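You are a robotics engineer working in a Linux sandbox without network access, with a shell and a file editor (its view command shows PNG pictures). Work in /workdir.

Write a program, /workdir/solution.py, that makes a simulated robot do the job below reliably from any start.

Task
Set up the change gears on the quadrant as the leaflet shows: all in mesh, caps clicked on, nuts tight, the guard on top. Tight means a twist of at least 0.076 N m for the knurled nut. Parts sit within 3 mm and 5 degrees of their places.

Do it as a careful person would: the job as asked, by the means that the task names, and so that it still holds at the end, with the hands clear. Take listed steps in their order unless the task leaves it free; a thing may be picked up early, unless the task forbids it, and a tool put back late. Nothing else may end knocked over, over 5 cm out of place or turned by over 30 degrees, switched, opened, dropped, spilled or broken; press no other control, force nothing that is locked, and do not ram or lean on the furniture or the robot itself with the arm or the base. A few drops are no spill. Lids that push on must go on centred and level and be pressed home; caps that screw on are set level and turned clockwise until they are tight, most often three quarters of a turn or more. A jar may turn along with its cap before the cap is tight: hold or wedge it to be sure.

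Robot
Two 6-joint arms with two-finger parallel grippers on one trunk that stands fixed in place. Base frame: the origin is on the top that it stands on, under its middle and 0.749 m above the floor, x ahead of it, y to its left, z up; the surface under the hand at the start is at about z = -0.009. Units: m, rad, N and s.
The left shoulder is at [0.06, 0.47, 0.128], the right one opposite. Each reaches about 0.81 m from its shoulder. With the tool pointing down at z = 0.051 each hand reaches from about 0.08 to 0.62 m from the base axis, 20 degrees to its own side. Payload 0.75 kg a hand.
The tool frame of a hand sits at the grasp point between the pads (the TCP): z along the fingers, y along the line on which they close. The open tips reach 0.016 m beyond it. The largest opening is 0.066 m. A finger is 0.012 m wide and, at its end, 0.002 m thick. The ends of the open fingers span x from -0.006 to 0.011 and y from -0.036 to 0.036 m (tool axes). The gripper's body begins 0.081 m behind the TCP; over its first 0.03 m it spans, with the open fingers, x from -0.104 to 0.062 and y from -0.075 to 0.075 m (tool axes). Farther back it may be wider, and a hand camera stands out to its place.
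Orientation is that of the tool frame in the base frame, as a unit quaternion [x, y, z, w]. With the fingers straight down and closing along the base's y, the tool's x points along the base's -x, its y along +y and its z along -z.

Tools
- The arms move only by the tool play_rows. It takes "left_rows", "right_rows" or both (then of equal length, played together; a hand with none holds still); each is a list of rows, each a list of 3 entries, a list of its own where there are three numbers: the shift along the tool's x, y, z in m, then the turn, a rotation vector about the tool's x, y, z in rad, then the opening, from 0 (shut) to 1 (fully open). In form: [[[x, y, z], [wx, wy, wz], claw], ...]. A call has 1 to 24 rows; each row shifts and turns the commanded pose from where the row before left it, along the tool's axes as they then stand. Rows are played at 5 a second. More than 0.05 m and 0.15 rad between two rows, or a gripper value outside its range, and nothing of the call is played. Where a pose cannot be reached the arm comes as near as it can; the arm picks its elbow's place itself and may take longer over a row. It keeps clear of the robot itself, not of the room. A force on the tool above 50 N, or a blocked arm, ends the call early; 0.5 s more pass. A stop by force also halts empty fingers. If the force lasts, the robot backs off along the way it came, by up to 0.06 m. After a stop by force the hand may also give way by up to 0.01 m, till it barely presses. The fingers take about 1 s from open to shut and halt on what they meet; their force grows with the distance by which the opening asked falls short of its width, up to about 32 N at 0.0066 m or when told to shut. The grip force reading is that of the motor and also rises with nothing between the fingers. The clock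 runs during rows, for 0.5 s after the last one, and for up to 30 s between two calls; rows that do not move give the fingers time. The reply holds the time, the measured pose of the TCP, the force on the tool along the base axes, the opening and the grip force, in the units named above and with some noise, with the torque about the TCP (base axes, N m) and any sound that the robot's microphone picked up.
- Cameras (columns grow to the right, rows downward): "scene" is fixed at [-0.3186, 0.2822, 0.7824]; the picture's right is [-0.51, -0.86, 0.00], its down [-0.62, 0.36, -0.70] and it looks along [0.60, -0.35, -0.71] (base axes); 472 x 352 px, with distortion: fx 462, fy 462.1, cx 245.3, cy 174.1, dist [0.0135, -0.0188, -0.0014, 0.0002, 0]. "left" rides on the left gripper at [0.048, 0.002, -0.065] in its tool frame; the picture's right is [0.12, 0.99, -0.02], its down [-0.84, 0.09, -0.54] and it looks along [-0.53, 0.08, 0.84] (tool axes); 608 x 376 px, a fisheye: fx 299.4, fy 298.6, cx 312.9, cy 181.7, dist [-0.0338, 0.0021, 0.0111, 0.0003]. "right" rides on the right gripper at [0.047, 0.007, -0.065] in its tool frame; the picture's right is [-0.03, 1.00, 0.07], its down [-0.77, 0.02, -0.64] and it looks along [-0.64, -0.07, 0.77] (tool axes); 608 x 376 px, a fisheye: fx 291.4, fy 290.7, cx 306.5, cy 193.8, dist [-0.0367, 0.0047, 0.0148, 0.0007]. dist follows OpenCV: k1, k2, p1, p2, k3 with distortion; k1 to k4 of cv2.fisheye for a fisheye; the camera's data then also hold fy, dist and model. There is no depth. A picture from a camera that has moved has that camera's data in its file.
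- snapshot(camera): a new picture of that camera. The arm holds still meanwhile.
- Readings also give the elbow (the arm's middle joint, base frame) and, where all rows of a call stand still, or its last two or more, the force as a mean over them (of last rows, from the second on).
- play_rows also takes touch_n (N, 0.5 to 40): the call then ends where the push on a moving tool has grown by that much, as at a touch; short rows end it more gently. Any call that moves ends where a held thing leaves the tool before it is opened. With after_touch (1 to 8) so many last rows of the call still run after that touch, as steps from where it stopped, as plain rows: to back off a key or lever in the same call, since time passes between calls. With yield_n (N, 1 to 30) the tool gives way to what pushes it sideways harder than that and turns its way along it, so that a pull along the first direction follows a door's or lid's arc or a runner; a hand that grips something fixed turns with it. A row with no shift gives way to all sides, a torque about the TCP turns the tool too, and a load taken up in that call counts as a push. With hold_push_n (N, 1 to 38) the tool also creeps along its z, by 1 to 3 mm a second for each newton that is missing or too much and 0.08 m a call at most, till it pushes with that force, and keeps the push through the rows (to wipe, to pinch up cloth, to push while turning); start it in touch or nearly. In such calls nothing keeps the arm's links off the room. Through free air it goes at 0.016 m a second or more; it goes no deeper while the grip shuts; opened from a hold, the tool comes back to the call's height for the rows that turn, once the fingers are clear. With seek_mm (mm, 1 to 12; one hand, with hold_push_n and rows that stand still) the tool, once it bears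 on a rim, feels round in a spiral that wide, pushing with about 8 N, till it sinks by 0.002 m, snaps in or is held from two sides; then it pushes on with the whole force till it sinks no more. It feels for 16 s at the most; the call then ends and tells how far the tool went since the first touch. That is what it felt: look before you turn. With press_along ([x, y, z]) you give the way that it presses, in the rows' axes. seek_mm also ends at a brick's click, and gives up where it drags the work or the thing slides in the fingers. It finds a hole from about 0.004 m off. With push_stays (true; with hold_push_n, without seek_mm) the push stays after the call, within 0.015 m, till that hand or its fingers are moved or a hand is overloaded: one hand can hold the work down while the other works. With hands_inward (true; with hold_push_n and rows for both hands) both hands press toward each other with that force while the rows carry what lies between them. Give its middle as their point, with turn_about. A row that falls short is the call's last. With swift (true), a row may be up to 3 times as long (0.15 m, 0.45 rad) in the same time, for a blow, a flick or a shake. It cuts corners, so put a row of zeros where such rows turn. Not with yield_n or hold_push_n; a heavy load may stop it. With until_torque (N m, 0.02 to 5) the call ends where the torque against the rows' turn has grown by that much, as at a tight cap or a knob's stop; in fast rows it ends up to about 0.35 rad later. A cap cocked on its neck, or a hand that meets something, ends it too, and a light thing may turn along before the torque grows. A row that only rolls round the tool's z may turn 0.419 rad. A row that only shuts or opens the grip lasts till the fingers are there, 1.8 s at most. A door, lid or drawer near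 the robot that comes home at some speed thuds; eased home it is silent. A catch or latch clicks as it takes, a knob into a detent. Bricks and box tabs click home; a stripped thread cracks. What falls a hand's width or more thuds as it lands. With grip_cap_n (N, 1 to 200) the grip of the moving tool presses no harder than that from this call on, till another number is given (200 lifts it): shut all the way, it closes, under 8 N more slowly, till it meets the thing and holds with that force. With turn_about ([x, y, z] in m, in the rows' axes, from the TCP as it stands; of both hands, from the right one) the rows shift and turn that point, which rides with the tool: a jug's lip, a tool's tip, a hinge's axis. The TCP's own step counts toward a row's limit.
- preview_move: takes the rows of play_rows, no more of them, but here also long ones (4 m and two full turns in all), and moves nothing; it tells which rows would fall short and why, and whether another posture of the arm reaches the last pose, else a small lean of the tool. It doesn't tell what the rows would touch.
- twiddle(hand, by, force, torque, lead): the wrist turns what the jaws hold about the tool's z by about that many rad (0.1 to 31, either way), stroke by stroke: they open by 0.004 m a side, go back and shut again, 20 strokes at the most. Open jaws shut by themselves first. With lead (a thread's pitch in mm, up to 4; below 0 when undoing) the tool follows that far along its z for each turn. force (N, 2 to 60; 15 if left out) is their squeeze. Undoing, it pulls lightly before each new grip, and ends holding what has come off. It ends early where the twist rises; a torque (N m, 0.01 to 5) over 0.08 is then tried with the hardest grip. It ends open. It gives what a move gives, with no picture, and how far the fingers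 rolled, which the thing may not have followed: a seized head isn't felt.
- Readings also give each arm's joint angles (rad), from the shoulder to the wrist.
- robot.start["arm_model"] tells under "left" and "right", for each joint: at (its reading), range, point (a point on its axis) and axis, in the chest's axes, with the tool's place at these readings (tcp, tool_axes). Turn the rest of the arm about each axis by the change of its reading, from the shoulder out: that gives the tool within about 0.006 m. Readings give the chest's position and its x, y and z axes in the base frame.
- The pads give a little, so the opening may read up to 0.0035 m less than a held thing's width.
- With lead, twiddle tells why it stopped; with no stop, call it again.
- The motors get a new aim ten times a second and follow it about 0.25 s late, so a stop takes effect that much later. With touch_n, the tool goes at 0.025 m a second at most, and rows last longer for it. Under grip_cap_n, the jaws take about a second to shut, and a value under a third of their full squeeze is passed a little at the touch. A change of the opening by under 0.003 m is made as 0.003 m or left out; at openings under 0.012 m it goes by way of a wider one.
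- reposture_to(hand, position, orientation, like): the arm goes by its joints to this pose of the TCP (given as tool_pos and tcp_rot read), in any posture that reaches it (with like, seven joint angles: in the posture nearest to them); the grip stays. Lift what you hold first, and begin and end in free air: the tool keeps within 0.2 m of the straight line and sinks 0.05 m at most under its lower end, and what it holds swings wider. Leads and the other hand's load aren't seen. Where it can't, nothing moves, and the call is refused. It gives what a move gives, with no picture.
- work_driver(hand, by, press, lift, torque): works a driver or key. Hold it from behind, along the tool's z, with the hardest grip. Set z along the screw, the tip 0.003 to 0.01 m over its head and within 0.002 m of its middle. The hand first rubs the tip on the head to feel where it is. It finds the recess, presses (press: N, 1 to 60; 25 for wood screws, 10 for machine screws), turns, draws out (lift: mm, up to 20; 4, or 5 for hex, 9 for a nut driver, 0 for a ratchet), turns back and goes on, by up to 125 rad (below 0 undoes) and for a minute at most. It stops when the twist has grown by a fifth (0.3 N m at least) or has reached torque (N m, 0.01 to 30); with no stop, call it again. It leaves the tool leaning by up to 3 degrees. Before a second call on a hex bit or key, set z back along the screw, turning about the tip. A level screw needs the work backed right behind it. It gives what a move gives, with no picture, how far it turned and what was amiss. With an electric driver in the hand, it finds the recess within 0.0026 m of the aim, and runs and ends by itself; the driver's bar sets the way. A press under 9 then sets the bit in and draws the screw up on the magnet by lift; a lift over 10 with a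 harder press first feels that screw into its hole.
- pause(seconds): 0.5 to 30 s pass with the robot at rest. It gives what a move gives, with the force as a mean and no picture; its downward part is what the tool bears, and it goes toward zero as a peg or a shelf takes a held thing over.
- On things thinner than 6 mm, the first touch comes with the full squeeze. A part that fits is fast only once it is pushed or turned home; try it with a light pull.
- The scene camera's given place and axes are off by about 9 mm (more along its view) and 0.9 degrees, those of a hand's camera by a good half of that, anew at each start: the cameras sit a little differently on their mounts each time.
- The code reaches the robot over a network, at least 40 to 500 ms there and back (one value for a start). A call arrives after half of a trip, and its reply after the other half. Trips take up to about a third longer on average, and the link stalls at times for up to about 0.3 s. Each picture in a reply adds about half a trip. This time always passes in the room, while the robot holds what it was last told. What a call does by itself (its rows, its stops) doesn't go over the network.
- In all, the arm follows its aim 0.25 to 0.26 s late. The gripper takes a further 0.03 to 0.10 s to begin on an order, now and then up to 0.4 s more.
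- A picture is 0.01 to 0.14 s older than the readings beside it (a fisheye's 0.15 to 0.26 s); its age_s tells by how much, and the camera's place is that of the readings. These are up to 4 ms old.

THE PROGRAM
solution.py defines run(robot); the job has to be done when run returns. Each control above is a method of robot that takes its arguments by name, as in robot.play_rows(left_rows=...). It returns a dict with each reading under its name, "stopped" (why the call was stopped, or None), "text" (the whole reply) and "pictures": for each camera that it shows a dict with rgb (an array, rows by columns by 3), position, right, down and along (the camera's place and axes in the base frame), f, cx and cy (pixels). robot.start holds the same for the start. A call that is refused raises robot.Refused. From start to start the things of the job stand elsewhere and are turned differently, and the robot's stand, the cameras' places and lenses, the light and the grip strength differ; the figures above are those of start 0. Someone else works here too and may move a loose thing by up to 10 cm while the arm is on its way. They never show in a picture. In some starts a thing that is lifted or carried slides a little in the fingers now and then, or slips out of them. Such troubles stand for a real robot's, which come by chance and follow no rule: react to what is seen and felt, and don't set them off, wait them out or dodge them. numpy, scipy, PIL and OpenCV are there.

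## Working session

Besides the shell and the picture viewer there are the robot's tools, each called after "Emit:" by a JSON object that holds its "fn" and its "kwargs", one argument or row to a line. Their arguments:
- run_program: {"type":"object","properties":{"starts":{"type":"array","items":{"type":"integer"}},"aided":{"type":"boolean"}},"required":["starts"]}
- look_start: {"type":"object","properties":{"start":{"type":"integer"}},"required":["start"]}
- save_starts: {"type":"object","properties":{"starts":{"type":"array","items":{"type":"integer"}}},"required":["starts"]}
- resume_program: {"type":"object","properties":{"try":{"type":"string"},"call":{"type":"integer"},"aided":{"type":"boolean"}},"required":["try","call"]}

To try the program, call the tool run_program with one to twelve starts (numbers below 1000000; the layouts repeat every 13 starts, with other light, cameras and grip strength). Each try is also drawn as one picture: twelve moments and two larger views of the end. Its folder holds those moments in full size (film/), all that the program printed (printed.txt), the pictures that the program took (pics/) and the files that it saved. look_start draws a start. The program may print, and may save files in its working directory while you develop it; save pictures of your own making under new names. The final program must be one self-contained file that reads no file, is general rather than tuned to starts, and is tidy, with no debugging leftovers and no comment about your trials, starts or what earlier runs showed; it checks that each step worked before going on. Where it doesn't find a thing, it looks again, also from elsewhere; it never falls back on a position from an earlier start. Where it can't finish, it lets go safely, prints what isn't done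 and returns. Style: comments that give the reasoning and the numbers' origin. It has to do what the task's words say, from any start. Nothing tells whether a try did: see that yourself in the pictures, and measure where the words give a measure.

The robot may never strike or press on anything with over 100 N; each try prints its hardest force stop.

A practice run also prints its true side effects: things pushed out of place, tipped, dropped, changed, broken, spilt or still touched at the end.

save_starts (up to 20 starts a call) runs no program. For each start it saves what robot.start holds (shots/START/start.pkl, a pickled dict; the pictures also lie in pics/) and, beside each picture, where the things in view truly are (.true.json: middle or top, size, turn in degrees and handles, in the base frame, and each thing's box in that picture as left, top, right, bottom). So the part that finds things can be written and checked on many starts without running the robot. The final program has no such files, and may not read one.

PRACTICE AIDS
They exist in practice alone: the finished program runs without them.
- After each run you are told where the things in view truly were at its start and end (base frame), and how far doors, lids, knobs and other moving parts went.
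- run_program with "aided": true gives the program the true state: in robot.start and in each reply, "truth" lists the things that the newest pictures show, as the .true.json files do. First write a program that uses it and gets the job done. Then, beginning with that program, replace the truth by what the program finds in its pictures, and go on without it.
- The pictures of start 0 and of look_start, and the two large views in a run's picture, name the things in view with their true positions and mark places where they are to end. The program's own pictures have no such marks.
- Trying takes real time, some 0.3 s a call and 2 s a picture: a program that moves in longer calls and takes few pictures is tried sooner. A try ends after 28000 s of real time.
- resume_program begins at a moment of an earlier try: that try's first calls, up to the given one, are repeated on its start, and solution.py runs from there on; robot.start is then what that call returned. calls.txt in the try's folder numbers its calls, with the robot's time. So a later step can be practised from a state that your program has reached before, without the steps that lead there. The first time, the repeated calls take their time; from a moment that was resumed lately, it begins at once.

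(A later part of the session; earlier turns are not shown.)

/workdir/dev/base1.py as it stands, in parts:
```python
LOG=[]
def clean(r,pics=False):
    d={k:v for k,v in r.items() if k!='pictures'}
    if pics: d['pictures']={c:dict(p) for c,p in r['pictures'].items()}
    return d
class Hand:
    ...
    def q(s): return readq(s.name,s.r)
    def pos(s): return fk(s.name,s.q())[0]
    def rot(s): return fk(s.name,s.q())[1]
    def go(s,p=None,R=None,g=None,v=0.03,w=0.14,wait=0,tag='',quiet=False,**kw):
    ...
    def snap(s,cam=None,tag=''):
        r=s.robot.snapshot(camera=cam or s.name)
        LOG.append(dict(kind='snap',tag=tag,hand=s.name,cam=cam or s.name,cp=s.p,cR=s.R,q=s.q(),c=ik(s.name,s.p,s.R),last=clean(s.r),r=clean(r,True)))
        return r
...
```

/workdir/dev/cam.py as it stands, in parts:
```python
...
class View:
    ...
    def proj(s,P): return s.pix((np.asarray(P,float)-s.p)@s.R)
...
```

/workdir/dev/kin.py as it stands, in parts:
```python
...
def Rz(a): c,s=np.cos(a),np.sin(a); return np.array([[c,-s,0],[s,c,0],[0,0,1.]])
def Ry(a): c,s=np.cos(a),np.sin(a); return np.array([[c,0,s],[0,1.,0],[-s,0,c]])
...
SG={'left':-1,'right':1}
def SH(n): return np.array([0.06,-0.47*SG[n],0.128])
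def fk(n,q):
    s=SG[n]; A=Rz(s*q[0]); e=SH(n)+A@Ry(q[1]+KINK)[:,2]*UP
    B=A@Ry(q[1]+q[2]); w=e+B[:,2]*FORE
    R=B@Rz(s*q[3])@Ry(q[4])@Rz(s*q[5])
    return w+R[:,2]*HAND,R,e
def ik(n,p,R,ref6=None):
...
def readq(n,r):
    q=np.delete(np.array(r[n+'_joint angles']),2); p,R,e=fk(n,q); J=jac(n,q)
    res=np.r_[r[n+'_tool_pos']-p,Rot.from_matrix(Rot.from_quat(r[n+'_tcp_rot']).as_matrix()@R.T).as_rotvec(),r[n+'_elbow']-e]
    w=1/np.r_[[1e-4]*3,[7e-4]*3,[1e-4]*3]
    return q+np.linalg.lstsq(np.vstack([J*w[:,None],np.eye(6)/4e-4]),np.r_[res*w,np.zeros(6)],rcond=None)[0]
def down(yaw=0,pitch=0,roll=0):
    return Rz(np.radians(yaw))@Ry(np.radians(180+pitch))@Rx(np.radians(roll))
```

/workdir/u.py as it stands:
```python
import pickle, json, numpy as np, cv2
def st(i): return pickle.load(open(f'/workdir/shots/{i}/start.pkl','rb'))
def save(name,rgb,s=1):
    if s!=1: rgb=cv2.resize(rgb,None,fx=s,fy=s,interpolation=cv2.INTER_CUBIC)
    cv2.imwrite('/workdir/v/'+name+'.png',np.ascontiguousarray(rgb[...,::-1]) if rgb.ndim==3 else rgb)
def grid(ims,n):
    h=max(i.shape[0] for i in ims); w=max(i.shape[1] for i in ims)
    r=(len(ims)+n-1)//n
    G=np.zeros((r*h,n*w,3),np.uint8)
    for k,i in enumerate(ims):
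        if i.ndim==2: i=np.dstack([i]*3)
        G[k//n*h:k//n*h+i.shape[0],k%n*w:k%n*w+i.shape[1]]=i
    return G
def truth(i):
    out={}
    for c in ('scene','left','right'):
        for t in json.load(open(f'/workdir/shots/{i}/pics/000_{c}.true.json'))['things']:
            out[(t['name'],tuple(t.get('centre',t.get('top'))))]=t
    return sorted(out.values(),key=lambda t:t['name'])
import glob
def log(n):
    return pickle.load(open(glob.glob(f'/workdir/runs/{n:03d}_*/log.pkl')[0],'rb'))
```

```bash
cd /workdir; python3 -c "
from u import *
for i in range(13):
    A=[truth(j) for j in range(i,40,13)]
    print(i,[len(a) for a in A],len({(t['name'],tuple(t['centre'])) for a in A for t in a}),max(t['tilt'] for a in A for t in a),[a[0]['foot_top_z'][0] for a in A])
import numpy as np
from dev.kin import *
np.set_printoptions(suppress=True,precision=3,linewidth=200)
for n in ('left','right'):
    X=[]
    for i in range(40):
        s=st(i);p,R,_=fk(n,readq(n,s));c=s['pictures'][n]
        X.append(np.r_[R.T@(c['position']-p),R.T@c['right'],R.T@c['along'],c['f'],c['cx'],c['cy'],c['rgb'].shape[:2]])
    print(np.min(X,0),np.mean(X,0),np.max(X,0),sep='\n')
save('a',grid([st(i)['pictures']['left' if i%2 else 'right']['rgb'][::-1,::-1] for i in range(1,37)],6),0.54)
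"
cat >> dev/base1.py <<'E'
def wrap(a): return (a+np.pi)%(2*np.pi)-np.pi
def cyl(n,p,R):
    d=p-SH(n); h=np.arctan2(d[1],d[0]); t=np.cross([0,0,-1.],R[:,2]); t=t*np.arcsin(np.linalg.norm(t))/(np.linalg.norm(t)+1e-12)
    Y=Rot.from_rotvec(-t).as_matrix()@R
    return np.r_[h,np.hypot(d[0],d[1]),p[2],wrap(np.arctan2(-Y[1,0],-Y[0,0])-h),(Rz(-h)@t)[:2]]
def uncyl(n,c):
    return np.r_[(SH(n)+Rz(c[0])[:,0]*c[1])[:2],c[2]],Rz(c[0])@Rot.from_rotvec([c[4],c[5],0]).as_matrix()@Rz(c[3])@Ry(np.pi)
def rows_to(H,p,R,g,v=0.03,w=0.13):
    a,b=cyl(H.name,H.p,H.R),cyl(H.name,p,R); d=abs(b-a)
    n=int(max(np.linalg.norm([d[0]*max(a[1],b[1]),d[1],d[2]])/v,(abs(b[0]+b[3]-a[0]-a[3])+d[4]+d[5]+d[0]*.5)/w))+1
    rows=[];pc,Rc=H.p,H.R
    for i in range(1,n+1):
        p2,R2=uncyl(H.name,a+(b-a)*i/n); rows.append([(Rc.T@(p2-pc)).tolist(),Rot.from_matrix(Rc.T@R2).as_rotvec().tolist(),float(g)]); pc,Rc=p2,R2
    return rows
def sweep(H,p,R,tag=''):
    p=np.array(p,float); c=ik(H.name,p,R)
    if c is None or c[2]<0.35 or c[4]>2.17 or c[1]>1.2 or abs(c[5])>3: print('UNREACHABLE',tag,p,c); return False
    r=H.robot.preview_move(**{H.name+'_rows':rows_to(H,p,R,H.g,0.08,0.4)})
    LOG.append(dict(kind='preview',tag=tag,hand=H.name,p=p,R=R,r=clean(r)))
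    if 'short' in r['text']: print('PREVIEW',tag,H.name,p.round(3),r['text']); return False
    rows=rows_to(H,p,R,H.g)+[[[0,0,0],[0,0,0],float(H.g)]]; H.p,H.R=p,R
    for i in range(0,len(rows),24):
        H.r=H.robot.play_rows(**{H.name+'_rows':rows[i:i+24]})
        extra=[l for l in H.r['text'].split('\n') if not l.startswith(('left_','right_','chest','time','left joints','right joints','stops so far'))]
        if extra: print(tag,extra); H.p=H.pos(); H.R=H.rot(); return False
    LOG.append(dict(kind='go',tag=tag,hand=H.name,cp=p,cR=R,c=c,q=H.q(),g=H.g,r=clean(H.r)))
    return True
E
cat dev/kin.py dev/base1.py > solution.py; cat >> solution.py <<'E'
def main(robot):
    L=Hand(robot,'left'); R=Hand(robot,'right')
    T=robot.start['truth']
    def park(H): sweep(H,*uncyl(H.name,[-0.25*SG[H.name],0.3,0.2,0,0,0]))
    park(R); park(L)
    for H,p in ((L,[0.186,0.469,0.012]),(L,[0.032,0.089,0.012]),(R,[-0.027,-0.122,0.02]),(R,[0.086,-0.033,0.012]),(R,[0.04,-0.333,0.02]),(L,[0.3,-0.12,0.03])):
        for y in range(-150,151,50):
            d=p-SH(H.name); Rm=down(np.degrees(np.arctan2(d[1],d[0]))+y)
            t=time.time()
            r=robot.preview_move(**{H.name+'_rows':rows_to(H,np.array(p),Rm,1,0.08,0.4)})
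            print(H.name,p,y,'%.2f'%(time.time()-t),list(r.keys())[2:],r['text'])
E
```

```text
0 [16, 16, 16, 16] 16 0 [-0.009, -0.009, -0.009, -0.009]
1 [16, 16, 16] 16 0 [-0.004, -0.004, -0.004]
2 [16, 16, 16] 18 0 [-0.002, -0.002, -0.002]
3 [16, 16, 16] 16 0 [-0.009, -0.009, -0.009]
4 [16, 16, 16] 17 0 [-0.005, -0.005, -0.005]
5 [16, 16, 16] 16 0 [-0.006, -0.006, -0.006]
6 [16, 16, 16] 17 0 [-0.009, -0.009, -0.009]
7 [16, 16, 16] 17 1 [-0.006, -0.006, -0.006]
8 [16, 16, 16] 17 0 [-0.007, -0.007, -0.007]
9 [16, 16, 16] 16 0 [-0.009, -0.009, -0.009]
10 [16, 16, 16] 16 0 [-0.006, -0.006, -0.006]
11 [16, 16, 16] 16 0 [-0.003, -0.003, -0.003]
12 [16, 16, 16] 16 0 [0.0, 0.0, 0.0]
[  0.043  -0.01   -0.07   -0.048   0.986  -0.099  -0.644  -0.038   0.765 257.5   285.8   176.7   376.    608.   ]
[  0.049  -0.003  -0.067   0.054   0.995  -0.011  -0.568   0.04    0.82  275.32  304.48  187.625 376.    608.   ]
[  0.055   0.003  -0.063   0.169   1.      0.101  -0.501   0.108   0.865 299.4   320.6   199.3   376.    608.   ]
[  0.044  -0.004  -0.07   -0.166   0.986  -0.083  -0.645  -0.103   0.764 252.7   286.3   179.2   376.    608.   ]
[  0.051   0.003  -0.066  -0.064   0.996  -0.008  -0.575  -0.03    0.815 274.4   302.66  189.09  376.    608.   ]
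[  0.056   0.01   -0.061   0.053   1.      0.106  -0.501   0.032   0.865 299.6   322.2   199.3   376.    608.   ]
```

View /workdir/v/a.png

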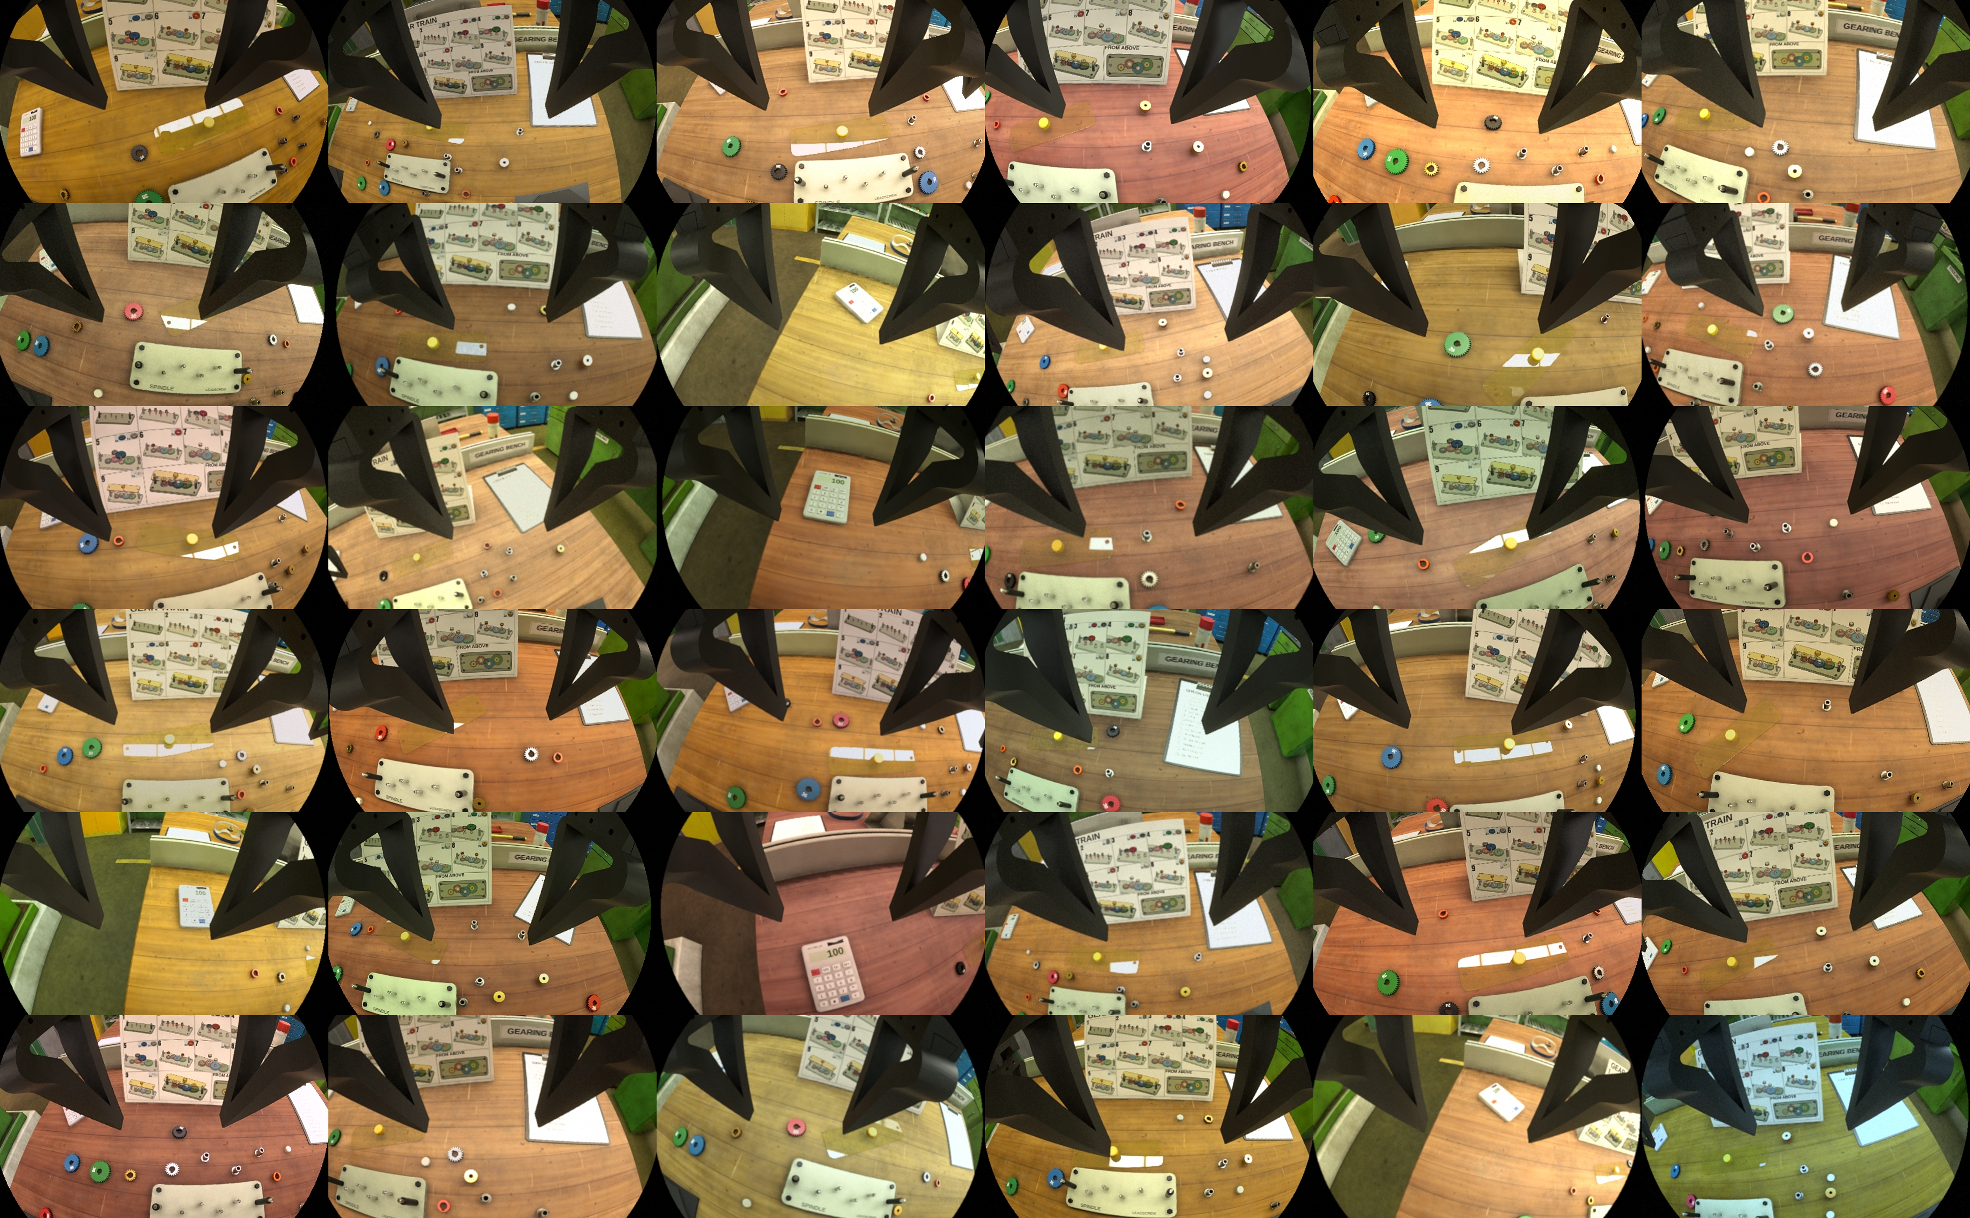

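Emit:
{"fn": "run_program", "kwargs": {
  "starts": [5],
  "aided": true
}}

```text
start 5: the program ran to its end; ended at 14 s after 46 calls; force stops 0; side effects: none; picture: runs/006_start5/film.png
truly, at the start (base frame, m): black change wheel middle [0.459, 0.114, -0.001], turned 62.0 degrees; red change wheel middle [0.186, 0.469, -0.001], turned 14.0 degrees; gold change wheel middle [0.341, 0.231, -0.001], turned 95.0 degrees; green change wheel middle [0.343, 0.315, -0.001], turned 174.0 degrees; silver change wheel middle [0.358, 0.134, -0.001], turned 174.0 degrees; blue change wheel middle [0.356, 0.415, -0.001], turned -63.0 degrees; keyed sleeve middle [0.385, 0.054, 0.006], turned -4.0 degrees; keyed sleeve middle [0.384, -0.095, 0.006], turned -165.0 degrees; keyed sleeve middle [0.345, -0.019, 0.006], turned -16.0 degrees; keyed sleeve middle [0.216, -0.205, 0.006], turned -76.0 degrees; spacing collar middle [0.13, -0.058, -0.001], turned 17.0 degrees; spacing collar middle [0.312, -0.134, -0.001], turned -9.0 degrees; gear guard middle [0.15, 0.155, 0.008], turned -75.0 degrees; knurled nut middle [0.193, -0.003, 0.004], turned 40.0 degrees; retaining cap middle [0.381, -0.204, -0.001], turned 121.0 degrees; knurled nut middle [0.183, -0.309, 0.004], turned -31.0 degrees
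truly, at the end (base frame, m): black change wheel middle [0.459, 0.114, -0.001], turned 62.0 degrees; red change wheel middle [0.186, 0.469, -0.001], turned 14.0 degrees; gold change wheel middle [0.341, 0.231, -0.001], turned 95.0 degrees; green change wheel middle [0.343, 0.315, -0.001], turned 174.0 degrees; silver change wheel middle [0.358, 0.134, -0.001], turned 174.0 degrees; blue change wheel middle [0.356, 0.415, -0.001], turned -63.0 degrees; keyed sleeve middle [0.385, 0.054, 0.006], turned -4.0 degrees; keyed sleeve middle [0.384, -0.095, 0.006], turned -165.0 degrees; keyed sleeve middle [0.345, -0.019, 0.006], turned -16.0 degrees; keyed sleeve middle [0.216, -0.205, 0.006], turned -76.0 degrees; spacing collar middle [0.13, -0.058, -0.001], turned 17.0 degrees; spacing collar middle [0.312, -0.134, -0.001], turned -9.0 degrees; gear guard middle [0.15, 0.155, 0.008], turned -75.0 degrees; knurled nut middle [0.193, -0.003, 0.004], turned 40.0 degrees; retaining cap middle [0.381, -0.204, -0.001], turned 121.0 degrees; knurled nut middle [0.183, -0.309, 0.004], turned -31.0 degrees
 short: row 13, 14 (row 13: the arm would meet the robot's body; short by 0.013 m and 0.14 rad; no clear posture reaches the last pose from here; it does with the tool turned by [-0.244, -0.105, 0.0] rad about the base axes)
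left [0.3, -0.12, 0.03] -150 0.13 ['left hand would fall short', 'truth', 'pictures'] left hand would fall short: row 12, 13 (row 12: joint 2 at its end (1 is at the shoulder); short by 0.046 m and 0.192 rad; no clear posture reaches the last pose from here; it does with the tool turned by [-0.314, -0.419, 0.0] rad about the base axes)
left [0.3, -0.12, 0.03] -100 0.14 ['left hand would fall short', 'truth', 'pictures'] left hand would fall short: row 12, 13 (row 12: the arm is stretched; short by 0.048 m and 0.157 rad; no clear posture reaches the last pose from here; it does with the tool turned by [-0.506, -0.105, 0.0] rad about the base axes)
left [0.3, -0.12, 0.03] -50 0.14 ['left hand would fall short', 'truth', 'pictures'] left hand would fall short: row 12, 13 (row 12: the arm is stretched; short by 0.048 m and 0.122 rad; no clear posture reaches the last pose from here; it does with the tool turned by [-0.506, -0.157, 0.0] rad about the base axes)
left [0.3, -0.12, 0.03] 0 0.13 ['left hand would fall short', 'truth', 'pictures'] left hand would fall short: row 12, 13 (row 12: joint 2 at its end (1 is at the shoulder); short by 0.049 m and 0.07 rad; no clear posture reaches the last pose from here; it does with the tool turned by [-0.489, -0.192, 0.0] rad about the base axes)
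left [0.3, -0.12, 0.03] 50 0.13 ['left hand would fall short', 'truth', 'pictures'] left hand would fall short: row 12, 13 (row 12: the arm is stretched; short by 0.049 m and 0.017 rad; no clear posture reaches the last pose from here; it does with the tool turned by [-0.471, -0.244, 0.0] rad about the base axes)
left [0.3, -0.12, 0.03] 100 0.12 ['left hand would fall short', 'truth', 'pictures'] left hand would fall short: row 12, 13 (row 12: joint 2, 3 at its end (1 is at the shoulder); short by 0.049 m and 0.017 rad; no clear posture reaches the last pose from here; it does with the tool turned by [-0.436, -0.279, 0.0] rad about the base axes)
left [0.3, -0.12, 0.03] 150 0.13 ['left hand would fall short', 'truth', 'pictures'] left hand would fall short: row 12, 13 (row 12: the arm is stretched; short by 0.049 m and 0.07 rad; no clear posture reaches the last pose from here; it does with the tool turned by [-0.419, -0.314, 0.0] rad about the base axes)
```

```bash
cd /workdir; head -35 runs/006_start5/printed.txt | sed "s/\['[^]]*\]//; s/(1 is at the shoulder)//; s/no clear posture reaches the last pose from here//; s/hand would fall short//; s/rad about the base axes//" | cut -c1-220
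```

```text
left [0.186, 0.469, 0.012] -150 0.15  left : row 7, 8 (row 7: the arm would meet the robot's body; short by 0.027 m and 0.297 rad; )
left [0.186, 0.469, 0.012] -100 0.14  left : row 5, 6 (row 5: the arm would meet the robot's body; short by 0.015 m and 0.122 rad; )
left [0.186, 0.469, 0.012] -50 0.12  left : row 4 (row 4: the arm would meet the robot's body; short by 0.049 m and 0.209 rad; )
left [0.186, 0.469, 0.012] 0 0.11  left : row 4 (row 4: the arm would meet the robot's body; short by 0.016 m and 0.017 rad; ; it does with the tool turned by [-0.192, 0.192, 0.0] )
left [0.186, 0.469, 0.012] 50 0.12  left : row 4 (row 4: the arm would meet the robot's body; short by 0.055 m and 0.122 rad; )
left [0.186, 0.469, 0.012] 100 0.13  left : row 4, 5 (row 4: the arm would meet the robot's body; short by 0.004 m and 0.017 rad; )
left [0.186, 0.469, 0.012] 150 0.34  left : row 6, 7 (row 6: the arm would meet the robot's body; short by 0.016 m and 0.14 rad; )
left [0.032, 0.089, 0.012] -150 0.15  left : row 14 (row 14: the arm would meet the robot's body; short by 0.026 m and 0.157 rad; ; it does with the tool turned by [-0.244, -0.122, 0.0] )
left [0.032, 0.089, 0.012] -100 0.15  left : row 12 (row 12: the arm would meet the robot's body; short by 0.027 m and 0.14 rad; ; it does with the tool turned by [-0.506, 0.122, 0.0] )
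left [0.032, 0.089, 0.012] -50 0.14  left : row 10 (row 10: the arm would meet the robot's body; short by 0.048 m and 0.175 rad; ; it does with the tool turned by [-0.035, -0.262, 0.0] )
left [0.032, 0.089, 0.012] 0 0.13  left : row 10 (row 10: the arm would meet the robot's body; short by 0.008 m and 0.017 rad; ; it does with the tool turned by [0.017, 0.262, 0.0] )
left [0.032, 0.089, 0.012] 50 0.13  left : row 10 (row 10: the arm would meet the robot's body; short by 0.025 m and 0.035 rad; ; it does with the tool turned by [-0.384, 0.367, -0.017] )
left [0.032, 0.089, 0.012] 100 0.13  left : row 10 (row 10: the arm would meet the robot's body; short by 0.018 m and 0.0 rad; ; it does with the tool turned by [-0.524, -0.052, 0.0] )
left [0.032, 0.089, 0.012] 150 0.11  every row is in reach
right [-0.027, -0.122, 0.02] -150 0.11  every row is in reach
right [-0.027, -0.122, 0.02] -100 0.11  every row is in reach
right [-0.027, -0.122, 0.02] -50 0.11  every row is in reach
right [-0.027, -0.122, 0.02] 0 0.13  right : row 10 (row 10: the arm would meet the robot's body; short by 0.059 m and 0.157 rad; ; it does with the tool turned by [0.07, -0.262, 0.0] )
right [-0.027, -0.122, 0.02] 50 0.11  every row is in reach
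right [-0.027, -0.122, 0.02] 100 0.11  every row is in reach
right [-0.027, -0.122, 0.02] 150 0.12  every row is in reach
right [0.086, -0.033, 0.012] -150 0.13  right : row 11 (row 11: the arm would meet the robot's body; short by 0.005 m and 0.0 rad; ; it does with the tool turned by [-0.122, 0.227, 0.0] )
right [0.086, -0.033, 0.012] -100 0.11  every row is in reach
right [0.086, -0.033, 0.012] -50 0.13  right : row 11 (row 11: the arm would meet the robot's body; short by 0.014 m and 0.017 rad; ; it does with the tool turned by [-0.314, 0.419, 0.0] )
right [0.086, -0.033, 0.012] 0 0.14  right : row 11 (row 11: the arm would meet the robot's body; short by 0.017 m and 0.035 rad; ; it does with the tool turned by [0.035, 0.524, 0.017] )
right [0.086, -0.033, 0.012] 50 0.13  right : row 11 (row 11: the arm would meet the robot's body; short by 0.003 m and 0.017 rad; ; it does with the tool turned by [-0.262, 0.0, 0.0] )
right [0.086, -0.033, 0.012] 100 0.13  right : row 11 (row 11: the arm would meet the robot's body; short by 0.018 m and 0.087 rad; ; it does with the tool turned by [0.262, 0.035, 0.0] )
right [0.086, -0.033, 0.012] 150 0.14  right : row 14 (row 14: the arm would meet the robot's body; short by 0.017 m and 0.087 rad; ; it does with the tool turned by [0.297, 0.436, 0.017] )
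right [0.04, -0.333, 0.02] -150 0.13  right : row 7, 8 (row 7: the arm would meet the robot's body; short by 0.015 m and 0.017 rad; ; it does with the tool turned by [-0.419, -0.332, -0.017] )
right [0.04, -0.333, 0.02] -100 0.13  right : row 7, 8 (row 7: the arm would meet the robot's body; short by 0.014 m and 0.0 rad; )
right [0.04, -0.333, 0.02] -50 0.13  right : row 8 (row 8: the arm would meet the robot's body; short by 0.04 m and 0.122 rad; ; it does with the tool turned by [-0.524, -0.035, 0.0] )
right [0.04, -0.333, 0.02] 0 0.10  every row is in reach
right [0.04, -0.333, 0.02] 50 0.14  right : row 9, 10 (row 9: the arm would meet the robot's body; short by 0.018 m and 0.122 rad; )
right [0.04, -0.333, 0.02] 100 0.17  right : row 11, 12 (row 11: the arm would meet the robot's body; short by 0.025 m and 0.244 rad; )
right [0.04, -0.333, 0.02] 150 0.16  right : row 13, 14 (row 13: the arm would meet the robot's body; short by 0.013 m and 0.14 rad; ; it does with the tool turned by [-0.244, -0.105, 0.0] )
```

```bash
cd /workdir; cat dev/kin.py dev/base1.py > solution.py; cat >> solution.py <<'E'
SURVEY=[(0.25,-0.56,0),(0.40,-0.56,50),(0.44,-0.42,-40),(0.24,-0.42,0),(0.33,-0.32,60),(0.46,-0.27,-30),(0.44,-0.12,-60),(0.33,-0.17,-20),(0.30,-0.03,-70),(0.27,-0.05,30),(0.18,-0.03,-60),(0.16,-0.16,40),(0.19,-0.30,-30),(0.06,-0.28,0),(0.05,-0.16,30),(0.0,-0.24,70)]
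def main(robot):
    L=Hand(robot,'left'); R=Hand(robot,'right')
    T={tuple(t['centre']):t for t in robot.start['truth']}
    rng=np.random.default_rng(int(robot.start['pictures']['left']['f']*10))
    def park(H): sweep(H,*uncyl(H.name,[-0.25*SG[H.name],0.3,0.18,0,0,0]))
    def pose(H,p,y):
        d=p-SH(H.name); return np.array(p),down(np.degrees(np.arctan2(d[1],d[0]))+y*SG[H.name])
    park(R); park(L); R.snap('scene',tag='scene')
    for H in (R,L):
        s=SG[H.name]
        for i,(x,y,a) in enumerate(SURVEY):
            if sweep(H,*pose(H,[x,y*s,0.13 if i%2 else 0.18],a),tag='s%d'%i):
                for t in H.snap(tag='s')['truth']: T[tuple(t['centre'])]=t
        park(H)
    for H in (R,L):
        s=SG[H.name]
        sweep(H,*pose(H,[0.25,-0.3*s,0.085],30))
        for g in (1.0,0.6,0.25,1.0):
            H.go(g=g,wait=3,tag='g',quiet=True); H.snap(tag='g')
        for c,t in T.items():
            if (c[1]<0)!=(s>0): continue
            n=0
            for k in range(5):
                y=rng.uniform(-90,70)
                if not sweep(H,*pose(H,[c[0],c[1],0.105],y),tag='up'): continue
                r=H.snap(tag='mid'); LOG[-1]['part']=t
                for t2 in r['truth']: pass
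                near=0.17<c[0]<0.36 and abs(c[1])<0.27
                if sweep(H,*pose(H,[c[0],c[1],0.06 if near else t['foot_top_z'][1]+0.035],y),tag='low'):
                    H.snap(tag='close'); LOG[-1]['part']=t; n+=1
                H.go([H.p[0],H.p[1],0.105],quiet=True)
                if n: break
        for y,a in ((-0.10,-60),(-0.06,25),(0.02,-75),(0.03,10)):
            if sweep(H,*pose(H,[0.27,y*s,0.10],a)): H.snap(tag='plate')
        park(H)
    LOG.append(dict(kind='truth',tag='',T=list(T.values())))
E
```

```text
(no output)
```

Emit:
{"fn": "run_program", "kwargs": {
  "starts": [0,1,5,9],
  "aided": true
}}

```text
start 0: the program ran to its end; ended at 282 s after 264 calls; force stops 0; side effects: none; picture: runs/007_start0/film.png
truly, at the start (base frame, m): black change wheel middle [0.164, 0.181, -0.004], turned -174.0 degrees; red change wheel middle [0.288, -0.539, -0.004], turned -106.0 degrees; gold change wheel middle [0.168, 0.043, -0.004], turned 132.0 degrees; green change wheel middle [0.258, 0.22, -0.004], turned 56.0 degrees; silver change wheel middle [0.19, 0.266, -0.004], turned 175.0 degrees; blue change wheel middle [0.433, 0.233, -0.004], turned -151.0 degrees; keyed sleeve middle [0.489, -0.334, 0.003], turned -168.0 degrees; keyed sleeve middle [0.508, -0.201, 0.003], turned -52.0 degrees; keyed sleeve middle [0.354, -0.233, 0.003], turned 129.0 degrees; keyed sleeve middle [0.3, -0.202, 0.003], turned 155.0 degrees; spacing collar middle [0.18, -0.077, -0.004], turned -68.0 degrees; spacing collar middle [0.443, 0.152, -0.004], turned -93.0 degrees; gear guard middle [0.437, -0.013, 0.005], turned -101.0 degrees; knurled nut middle [0.321, -0.279, 0.002], turned -13.0 degrees; retaining cap middle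 [0.156, 0.003, -0.003], turned -156.0 degrees; knurled nut middle [0.365, -0.384, 0.002], turned -61.0 degrees
truly, at the end (base frame, m): black change wheel middle [0.164, 0.181, -0.004], turned -174.0 degrees; red change wheel middle [0.232, -0.588, -0.004], turned -106.0 degrees; gold change wheel middle [0.168, 0.043, -0.004], turned 132.0 degrees; green change wheel middle [0.258, 0.22, -0.004], turned 56.0 degrees; silver change wheel middle [0.19, 0.266, -0.004], turned 175.0 degrees; blue change wheel middle [0.433, 0.233, -0.004], turned -151.0 degrees; keyed sleeve middle [0.489, -0.334, 0.003], turned -168.0 degrees; keyed sleeve middle [0.508, -0.201, 0.003], turned -52.0 degrees; keyed sleeve middle [0.354, -0.233, 0.003], turned 129.0 degrees; keyed sleeve middle [0.3, -0.202, 0.003], turned 155.0 degrees; spacing collar middle [0.18, -0.077, -0.004], turned -68.0 degrees; spacing collar middle [0.443, 0.152, -0.004], turned -93.0 degrees; gear guard middle [0.437, -0.013, 0.005], turned -101.0 degrees; knurled nut middle [0.321, -0.279, 0.002], turned -13.0 degrees; retaining cap middle [0.156, 0.003, -0.003], turned -156.0 degrees; knurled nut middle [0.365, -0.384, 0.002], turned -61.0 degrees
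UNREACHABLE up [ 0.437 -0.013  0.105] None
UNREACHABLE up [ 0.437 -0.013  0.105] None
UNREACHABLE up [ 0.437 -0.013  0.105] None
UNREACHABLE up [ 0.437 -0.013  0.105] None
UNREACHABLE up [ 0.437 -0.013  0.105] None

start 1: the program ran to its end; ended at 335 s after 274 calls; force stops 0; side effects: none; picture: runs/007_start1/film.png
truly, at the start (base frame, m): black change wheel middle [0.336, 0.115, 0.001], turned -55.0 degrees; red change wheel middle [0.049, 0.2, 0.001], turned -119.0 degrees; gold change wheel middle [0.217, 0.301, 0.001], turned -174.0 degrees; green change wheel middle [0.229, 0.095, 0.001], turned 118.0 degrees; silver change wheel middle [0.086, -0.033, 0.001], turned 177.0 degrees; blue change wheel middle [0.119, 0.24, 0.001], turned -176.0 degrees; keyed sleeve middle [0.328, -0.244, 0.007], turned 170.0 degrees; keyed sleeve middle [0.384, -0.327, 0.007], turned 73.0 degrees; keyed sleeve middle [0.253, -0.226, 0.007], turned -88.0 degrees; keyed sleeve middle [0.301, -0.323, 0.007], turned 91.0 degrees; spacing collar middle [0.266, -0.274, 0.001], turned 166.0 degrees; spacing collar middle [0.414, -0.264, 0.001], turned -137.0 degrees; gear guard middle [0.394, -0.034, 0.009], turned -72.0 degrees; knurled nut middle [0.354, -0.483, 0.006], turned -179.0 degrees; retaining cap middle [0.13, 0.013, 0.001], turned -23.0 degrees; knurled nut middle [0.082, -0.158, 0.006], turned 107.0 degrees
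truly, at the end (base frame, m): black change wheel middle [0.336, 0.115, 0.001], turned -55.0 degrees; red change wheel middle [0.049, 0.2, 0.001], turned -119.0 degrees; gold change wheel middle [0.217, 0.301, 0.001], turned -174.0 degrees; green change wheel middle [0.229, 0.095, 0.001], turned 118.0 degrees; silver change wheel middle [0.086, -0.033, 0.001], turned 177.0 degrees; blue change wheel middle [0.119, 0.24, 0.001], turned -176.0 degrees; keyed sleeve middle [0.328, -0.244, 0.007], turned 170.0 degrees; keyed sleeve middle [0.384, -0.327, 0.007], turned 73.0 degrees; keyed sleeve middle [0.253, -0.226, 0.007], turned -88.0 degrees; keyed sleeve middle [0.301, -0.323, 0.007], turned 91.0 degrees; spacing collar middle [0.266, -0.274, 0.001], turned 166.0 degrees; spacing collar middle [0.414, -0.264, 0.001], turned -137.0 degrees; gear guard middle [0.394, -0.034, 0.009], turned -72.0 degrees; knurled nut middle [0.354, -0.483, 0.006], turned -179.0 degrees; retaining cap middle [0.13, 0.013, 0.001], turned -23.0 degrees; knurled nut middle [0.082, -0.158, 0.006], turned 107.0 degrees
PREVIEW low right [ 0.086 -0.033  0.04 ] right hand would fall short: row 1 (row 1: the arm would meet the robot's body; short by 0.004 m and 0.0 rad; no clear posture reaches the last pose from here; it does with the tool turned by [-0.157, 0.209, 0.0] rad about the base axes)

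start 5: the program ran to its end; ended at 305 s after 287 calls; force stops 0; side effects: none; picture: runs/007_start5/film.png
truly, at the start (base frame, m): black change wheel middle [0.459, 0.114, -0.001], turned 62.0 degrees; red change wheel middle [0.186, 0.469, -0.001], turned 14.0 degrees; gold change wheel middle [0.341, 0.231, -0.001], turned 95.0 degrees; green change wheel middle [0.343, 0.315, -0.001], turned 174.0 degrees; silver change wheel middle [0.358, 0.134, -0.001], turned 174.0 degrees; blue change wheel middle [0.356, 0.415, -0.001], turned -63.0 degrees; keyed sleeve middle [0.385, 0.054, 0.006], turned -4.0 degrees; keyed sleeve middle [0.384, -0.095, 0.006], turned -165.0 degrees; keyed sleeve middle [0.345, -0.019, 0.006], turned -16.0 degrees; keyed sleeve middle [0.216, -0.205, 0.006], turned -76.0 degrees; spacing collar middle [0.13, -0.058, -0.001], turned 17.0 degrees; spacing collar middle [0.312, -0.134, -0.001], turned -9.0 degrees; gear guard middle [0.15, 0.155, 0.008], turned -75.0 degrees; knurled nut middle [0.193, -0.003, 0.004], turned 40.0 degrees; retaining cap middle [0.381, -0.204, -0.001], turned 121.0 degrees; knurled nut middle [0.183, -0.309, 0.004], turned -31.0 degrees
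truly, at the end (base frame, m): black change wheel middle [0.459, 0.114, -0.001], turned 62.0 degrees; red change wheel middle [0.186, 0.469, -0.001], turned 14.0 degrees; gold change wheel middle [0.341, 0.231, -0.001], turned 95.0 degrees; green change wheel middle [0.343, 0.315, -0.001], turned 174.0 degrees; silver change wheel middle [0.358, 0.134, -0.001], turned 174.0 degrees; blue change wheel middle [0.356, 0.415, -0.001], turned -63.0 degrees; keyed sleeve middle [0.385, 0.054, 0.006], turned -4.0 degrees; keyed sleeve middle [0.384, -0.095, 0.006], turned -165.0 degrees; keyed sleeve middle [0.345, -0.019, 0.006], turned -16.0 degrees; keyed sleeve middle [0.216, -0.205, 0.006], turned -76.0 degrees; spacing collar middle [0.13, -0.058, -0.001], turned 17.0 degrees; spacing collar middle [0.312, -0.134, -0.001], turned -9.0 degrees; gear guard middle [0.15, 0.155, 0.008], turned -75.0 degrees; knurled nut middle [0.193, -0.003, 0.004], turned 40.0 degrees; retaining cap middle [0.381, -0.204, -0.001], turned 121.0 degrees; knurled nut middle [0.183, -0.309, 0.004], turned -31.0 degrees
PREVIEW low left [0.186 0.469 0.039] left hand would fall short: row 1 (row 1: the arm would meet the robot's body; short by 0.062 m and 0.0 rad; no clear posture reaches the last pose from here)
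PREVIEW low left [0.186 0.469 0.039] left hand would fall short: row 1 (row 1: the arm would meet the robot's body; short by 0.062 m and 0.0 rad; no clear posture reaches the last pose from here)
PREVIEW low left [0.186 0.469 0.039] left hand would fall short: row 1 (row 1: the arm would meet the robot's body; short by 0.064 m and 0.0 rad; no clear posture reaches the last pose from here)
PREVIEW low left [0.186 0.469 0.039] left hand would fall short: row 1 (row 1: the arm would meet the robot's body; short by 0.018 m and 0.0 rad; no clear posture reaches the last pose from here; it does with the tool turned by [-0.192, 0.175, 0.0] rad about the base axes)
PREVIEW low left [0.186 0.469 0.039] left hand would fall short: row 1 (row 1: the arm would meet the robot's body; short by 0.063 m and 0.0 rad; no clear posture reaches the last pose from here)

start 9: the program ran to its end; ended at 410 s after 286 calls; force stops 0; side effects: none; picture: runs/007_start9/film.png
truly, at the start (base frame, m): black change wheel middle [0.454, -0.244, -0.004], turned 55.0 degrees; red change wheel middle [0.253, -0.24, -0.004], turned -157.0 degrees; gold change wheel middle [0.343, 0.084, -0.004], turned -24.0 degrees; green change wheel middle [0.3, 0.318, -0.004], turned -157.0 degrees; silver change wheel middle [0.12, 0.108, -0.004], turned 126.0 degrees; blue change wheel middle [0.127, 0.317, -0.004], turned -86.0 degrees; keyed sleeve middle [0.04, -0.333, 0.003], turned 13.0 degrees; keyed sleeve middle [0.332, -0.237, 0.003], turned -165.0 degrees; keyed sleeve middle [0.156, -0.21, 0.003], turned 66.0 degrees; keyed sleeve middle [0.044, -0.27, 0.003], turned 164.0 degrees; spacing collar middle [0.384, 0.157, -0.004], turned 140.0 degrees; spacing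 collar middle [0.338, -0.152, -0.004], turned -160.0 degrees; gear guard middle [0.431, -0.083, 0.005], turned -88.0 degrees; knurled nut middle [0.049, -0.123, 0.001], turned 106.0 degrees; retaining cap middle [0.089, -0.217, -0.003], turned 94.0 degrees; knurled nut middle [0.142, -0.111, 0.001], turned 38.0 degrees
truly, at the end (base frame, m): black change wheel middle [0.454, -0.244, -0.004], turned 55.0 degrees; red change wheel middle [0.253, -0.24, -0.004], turned -157.0 degrees; gold change wheel middle [0.343, 0.084, -0.004], turned -24.0 degrees; green change wheel middle [0.3, 0.318, -0.004], turned -157.0 degrees; silver change wheel middle [0.12, 0.108, -0.004], turned 126.0 degrees; blue change wheel middle [0.127, 0.317, -0.004], turned -86.0 degrees; keyed sleeve middle [0.04, -0.333, 0.003], turned 13.0 degrees; keyed sleeve middle [0.332, -0.237, 0.003], turned -165.0 degrees; keyed sleeve middle [0.156, -0.21, 0.003], turned 66.0 degrees; keyed sleeve middle [0.044, -0.27, 0.003], turned 164.0 degrees; spacing collar middle [0.384, 0.157, -0.004], turned 140.0 degrees; spacing collar middle [0.338, -0.152, -0.004], turned -160.0 degrees; gear guard middle [0.431, -0.083, 0.005], turned -88.0 degrees; knurled nut middle [0.049, -0.123, 0.001], turned 106.0 degrees; retaining cap middle [0.089, -0.217, -0.003], turned 94.0 degrees; knurled nut middle [0.142, -0.111, 0.001], turned 38.0 degrees
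PREVIEW low right [ 0.04  -0.333  0.05 ] right hand would fall short: row 1 (row 1: the arm would meet the robot's body; short by 0.055 m and 0.0 rad; no clear posture reaches the last pose from here)
PREVIEW low right [ 0.04  -0.333  0.05 ] right hand would fall short: row 1 (row 1: the arm would meet the robot's body; short by 0.008 m and 0.0 rad; no clear posture reaches the last pose from here; it does with the tool turned by [-0.087, -0.244, 0.0] rad about the base axes)
PREVIEW low right [ 0.04  -0.333  0.05 ] right hand would fall short: row 1 (row 1: the arm would meet the robot's body; short by 0.044 m and 0.0 rad; no clear posture reaches the last pose from here)
PREVIEW up right [ 0.04  -0.333  0.105] right hand would fall short: row 4 (row 4: the arm would meet the robot's body; short by 0.0 m and 0.07 rad; no clear posture reaches the last pose from here; it does with the tool turned by [-0.209, -0.157, 0.0] rad about the base axes)
```

```bash
cd /workdir; cat >> u.py <<'E'
def logs(n,s):
    return pickle.load(open(f'/workdir/runs/{n:03d}_start{s}/log.pkl','rb'))
def label(im,t,col=(255,255,0),y=12,sc=0.42):
    im=np.ascontiguousarray(im); cv2.putText(im,str(t),(2,y),0,sc,(0,0,0),3); cv2.putText(im,str(t),(2,y),0,sc,col,1); return im
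E
df -h . | tail -1; du -sh runs/*; python3 -c "
from u import *
from dev.cam import *
ims=[]
for s in (0,1,5,9):
  for e in logs(7,s):
    if e['tag']=='close' and e['kind']=='snap':
        v=View(e['r']['pictures'][e['cam']]); c=v.proj(e['part']['centre']); w=int(110+(e['part']['size'][0]-0.02)*2200) if e['part']['size'][0]<.1 else 300
        ims.append((e['part']['name'],label(cv2.resize(cv2.getRectSubPix(v.rgb,(w,w),tuple(c))[::-1,::-1],(235,235),interpolation=cv2.INTER_CUBIC),'%d %s'%(s,e['part']['name']))))
ims.sort(key=lambda a:a[0].split()[-1]+a[0])
save('a',grid([i[1] for i in ims],8))
"
```

```text
/dev/vda        252G  2.1G   80G   3% /
992K	runs/002_start10
23M	runs/003_start0
266M	runs/004_start0
7.4M	runs/006_start5
83M	runs/007_start0
86M	runs/007_start1
91M	runs/007_start5
91M	runs/007_start9
```

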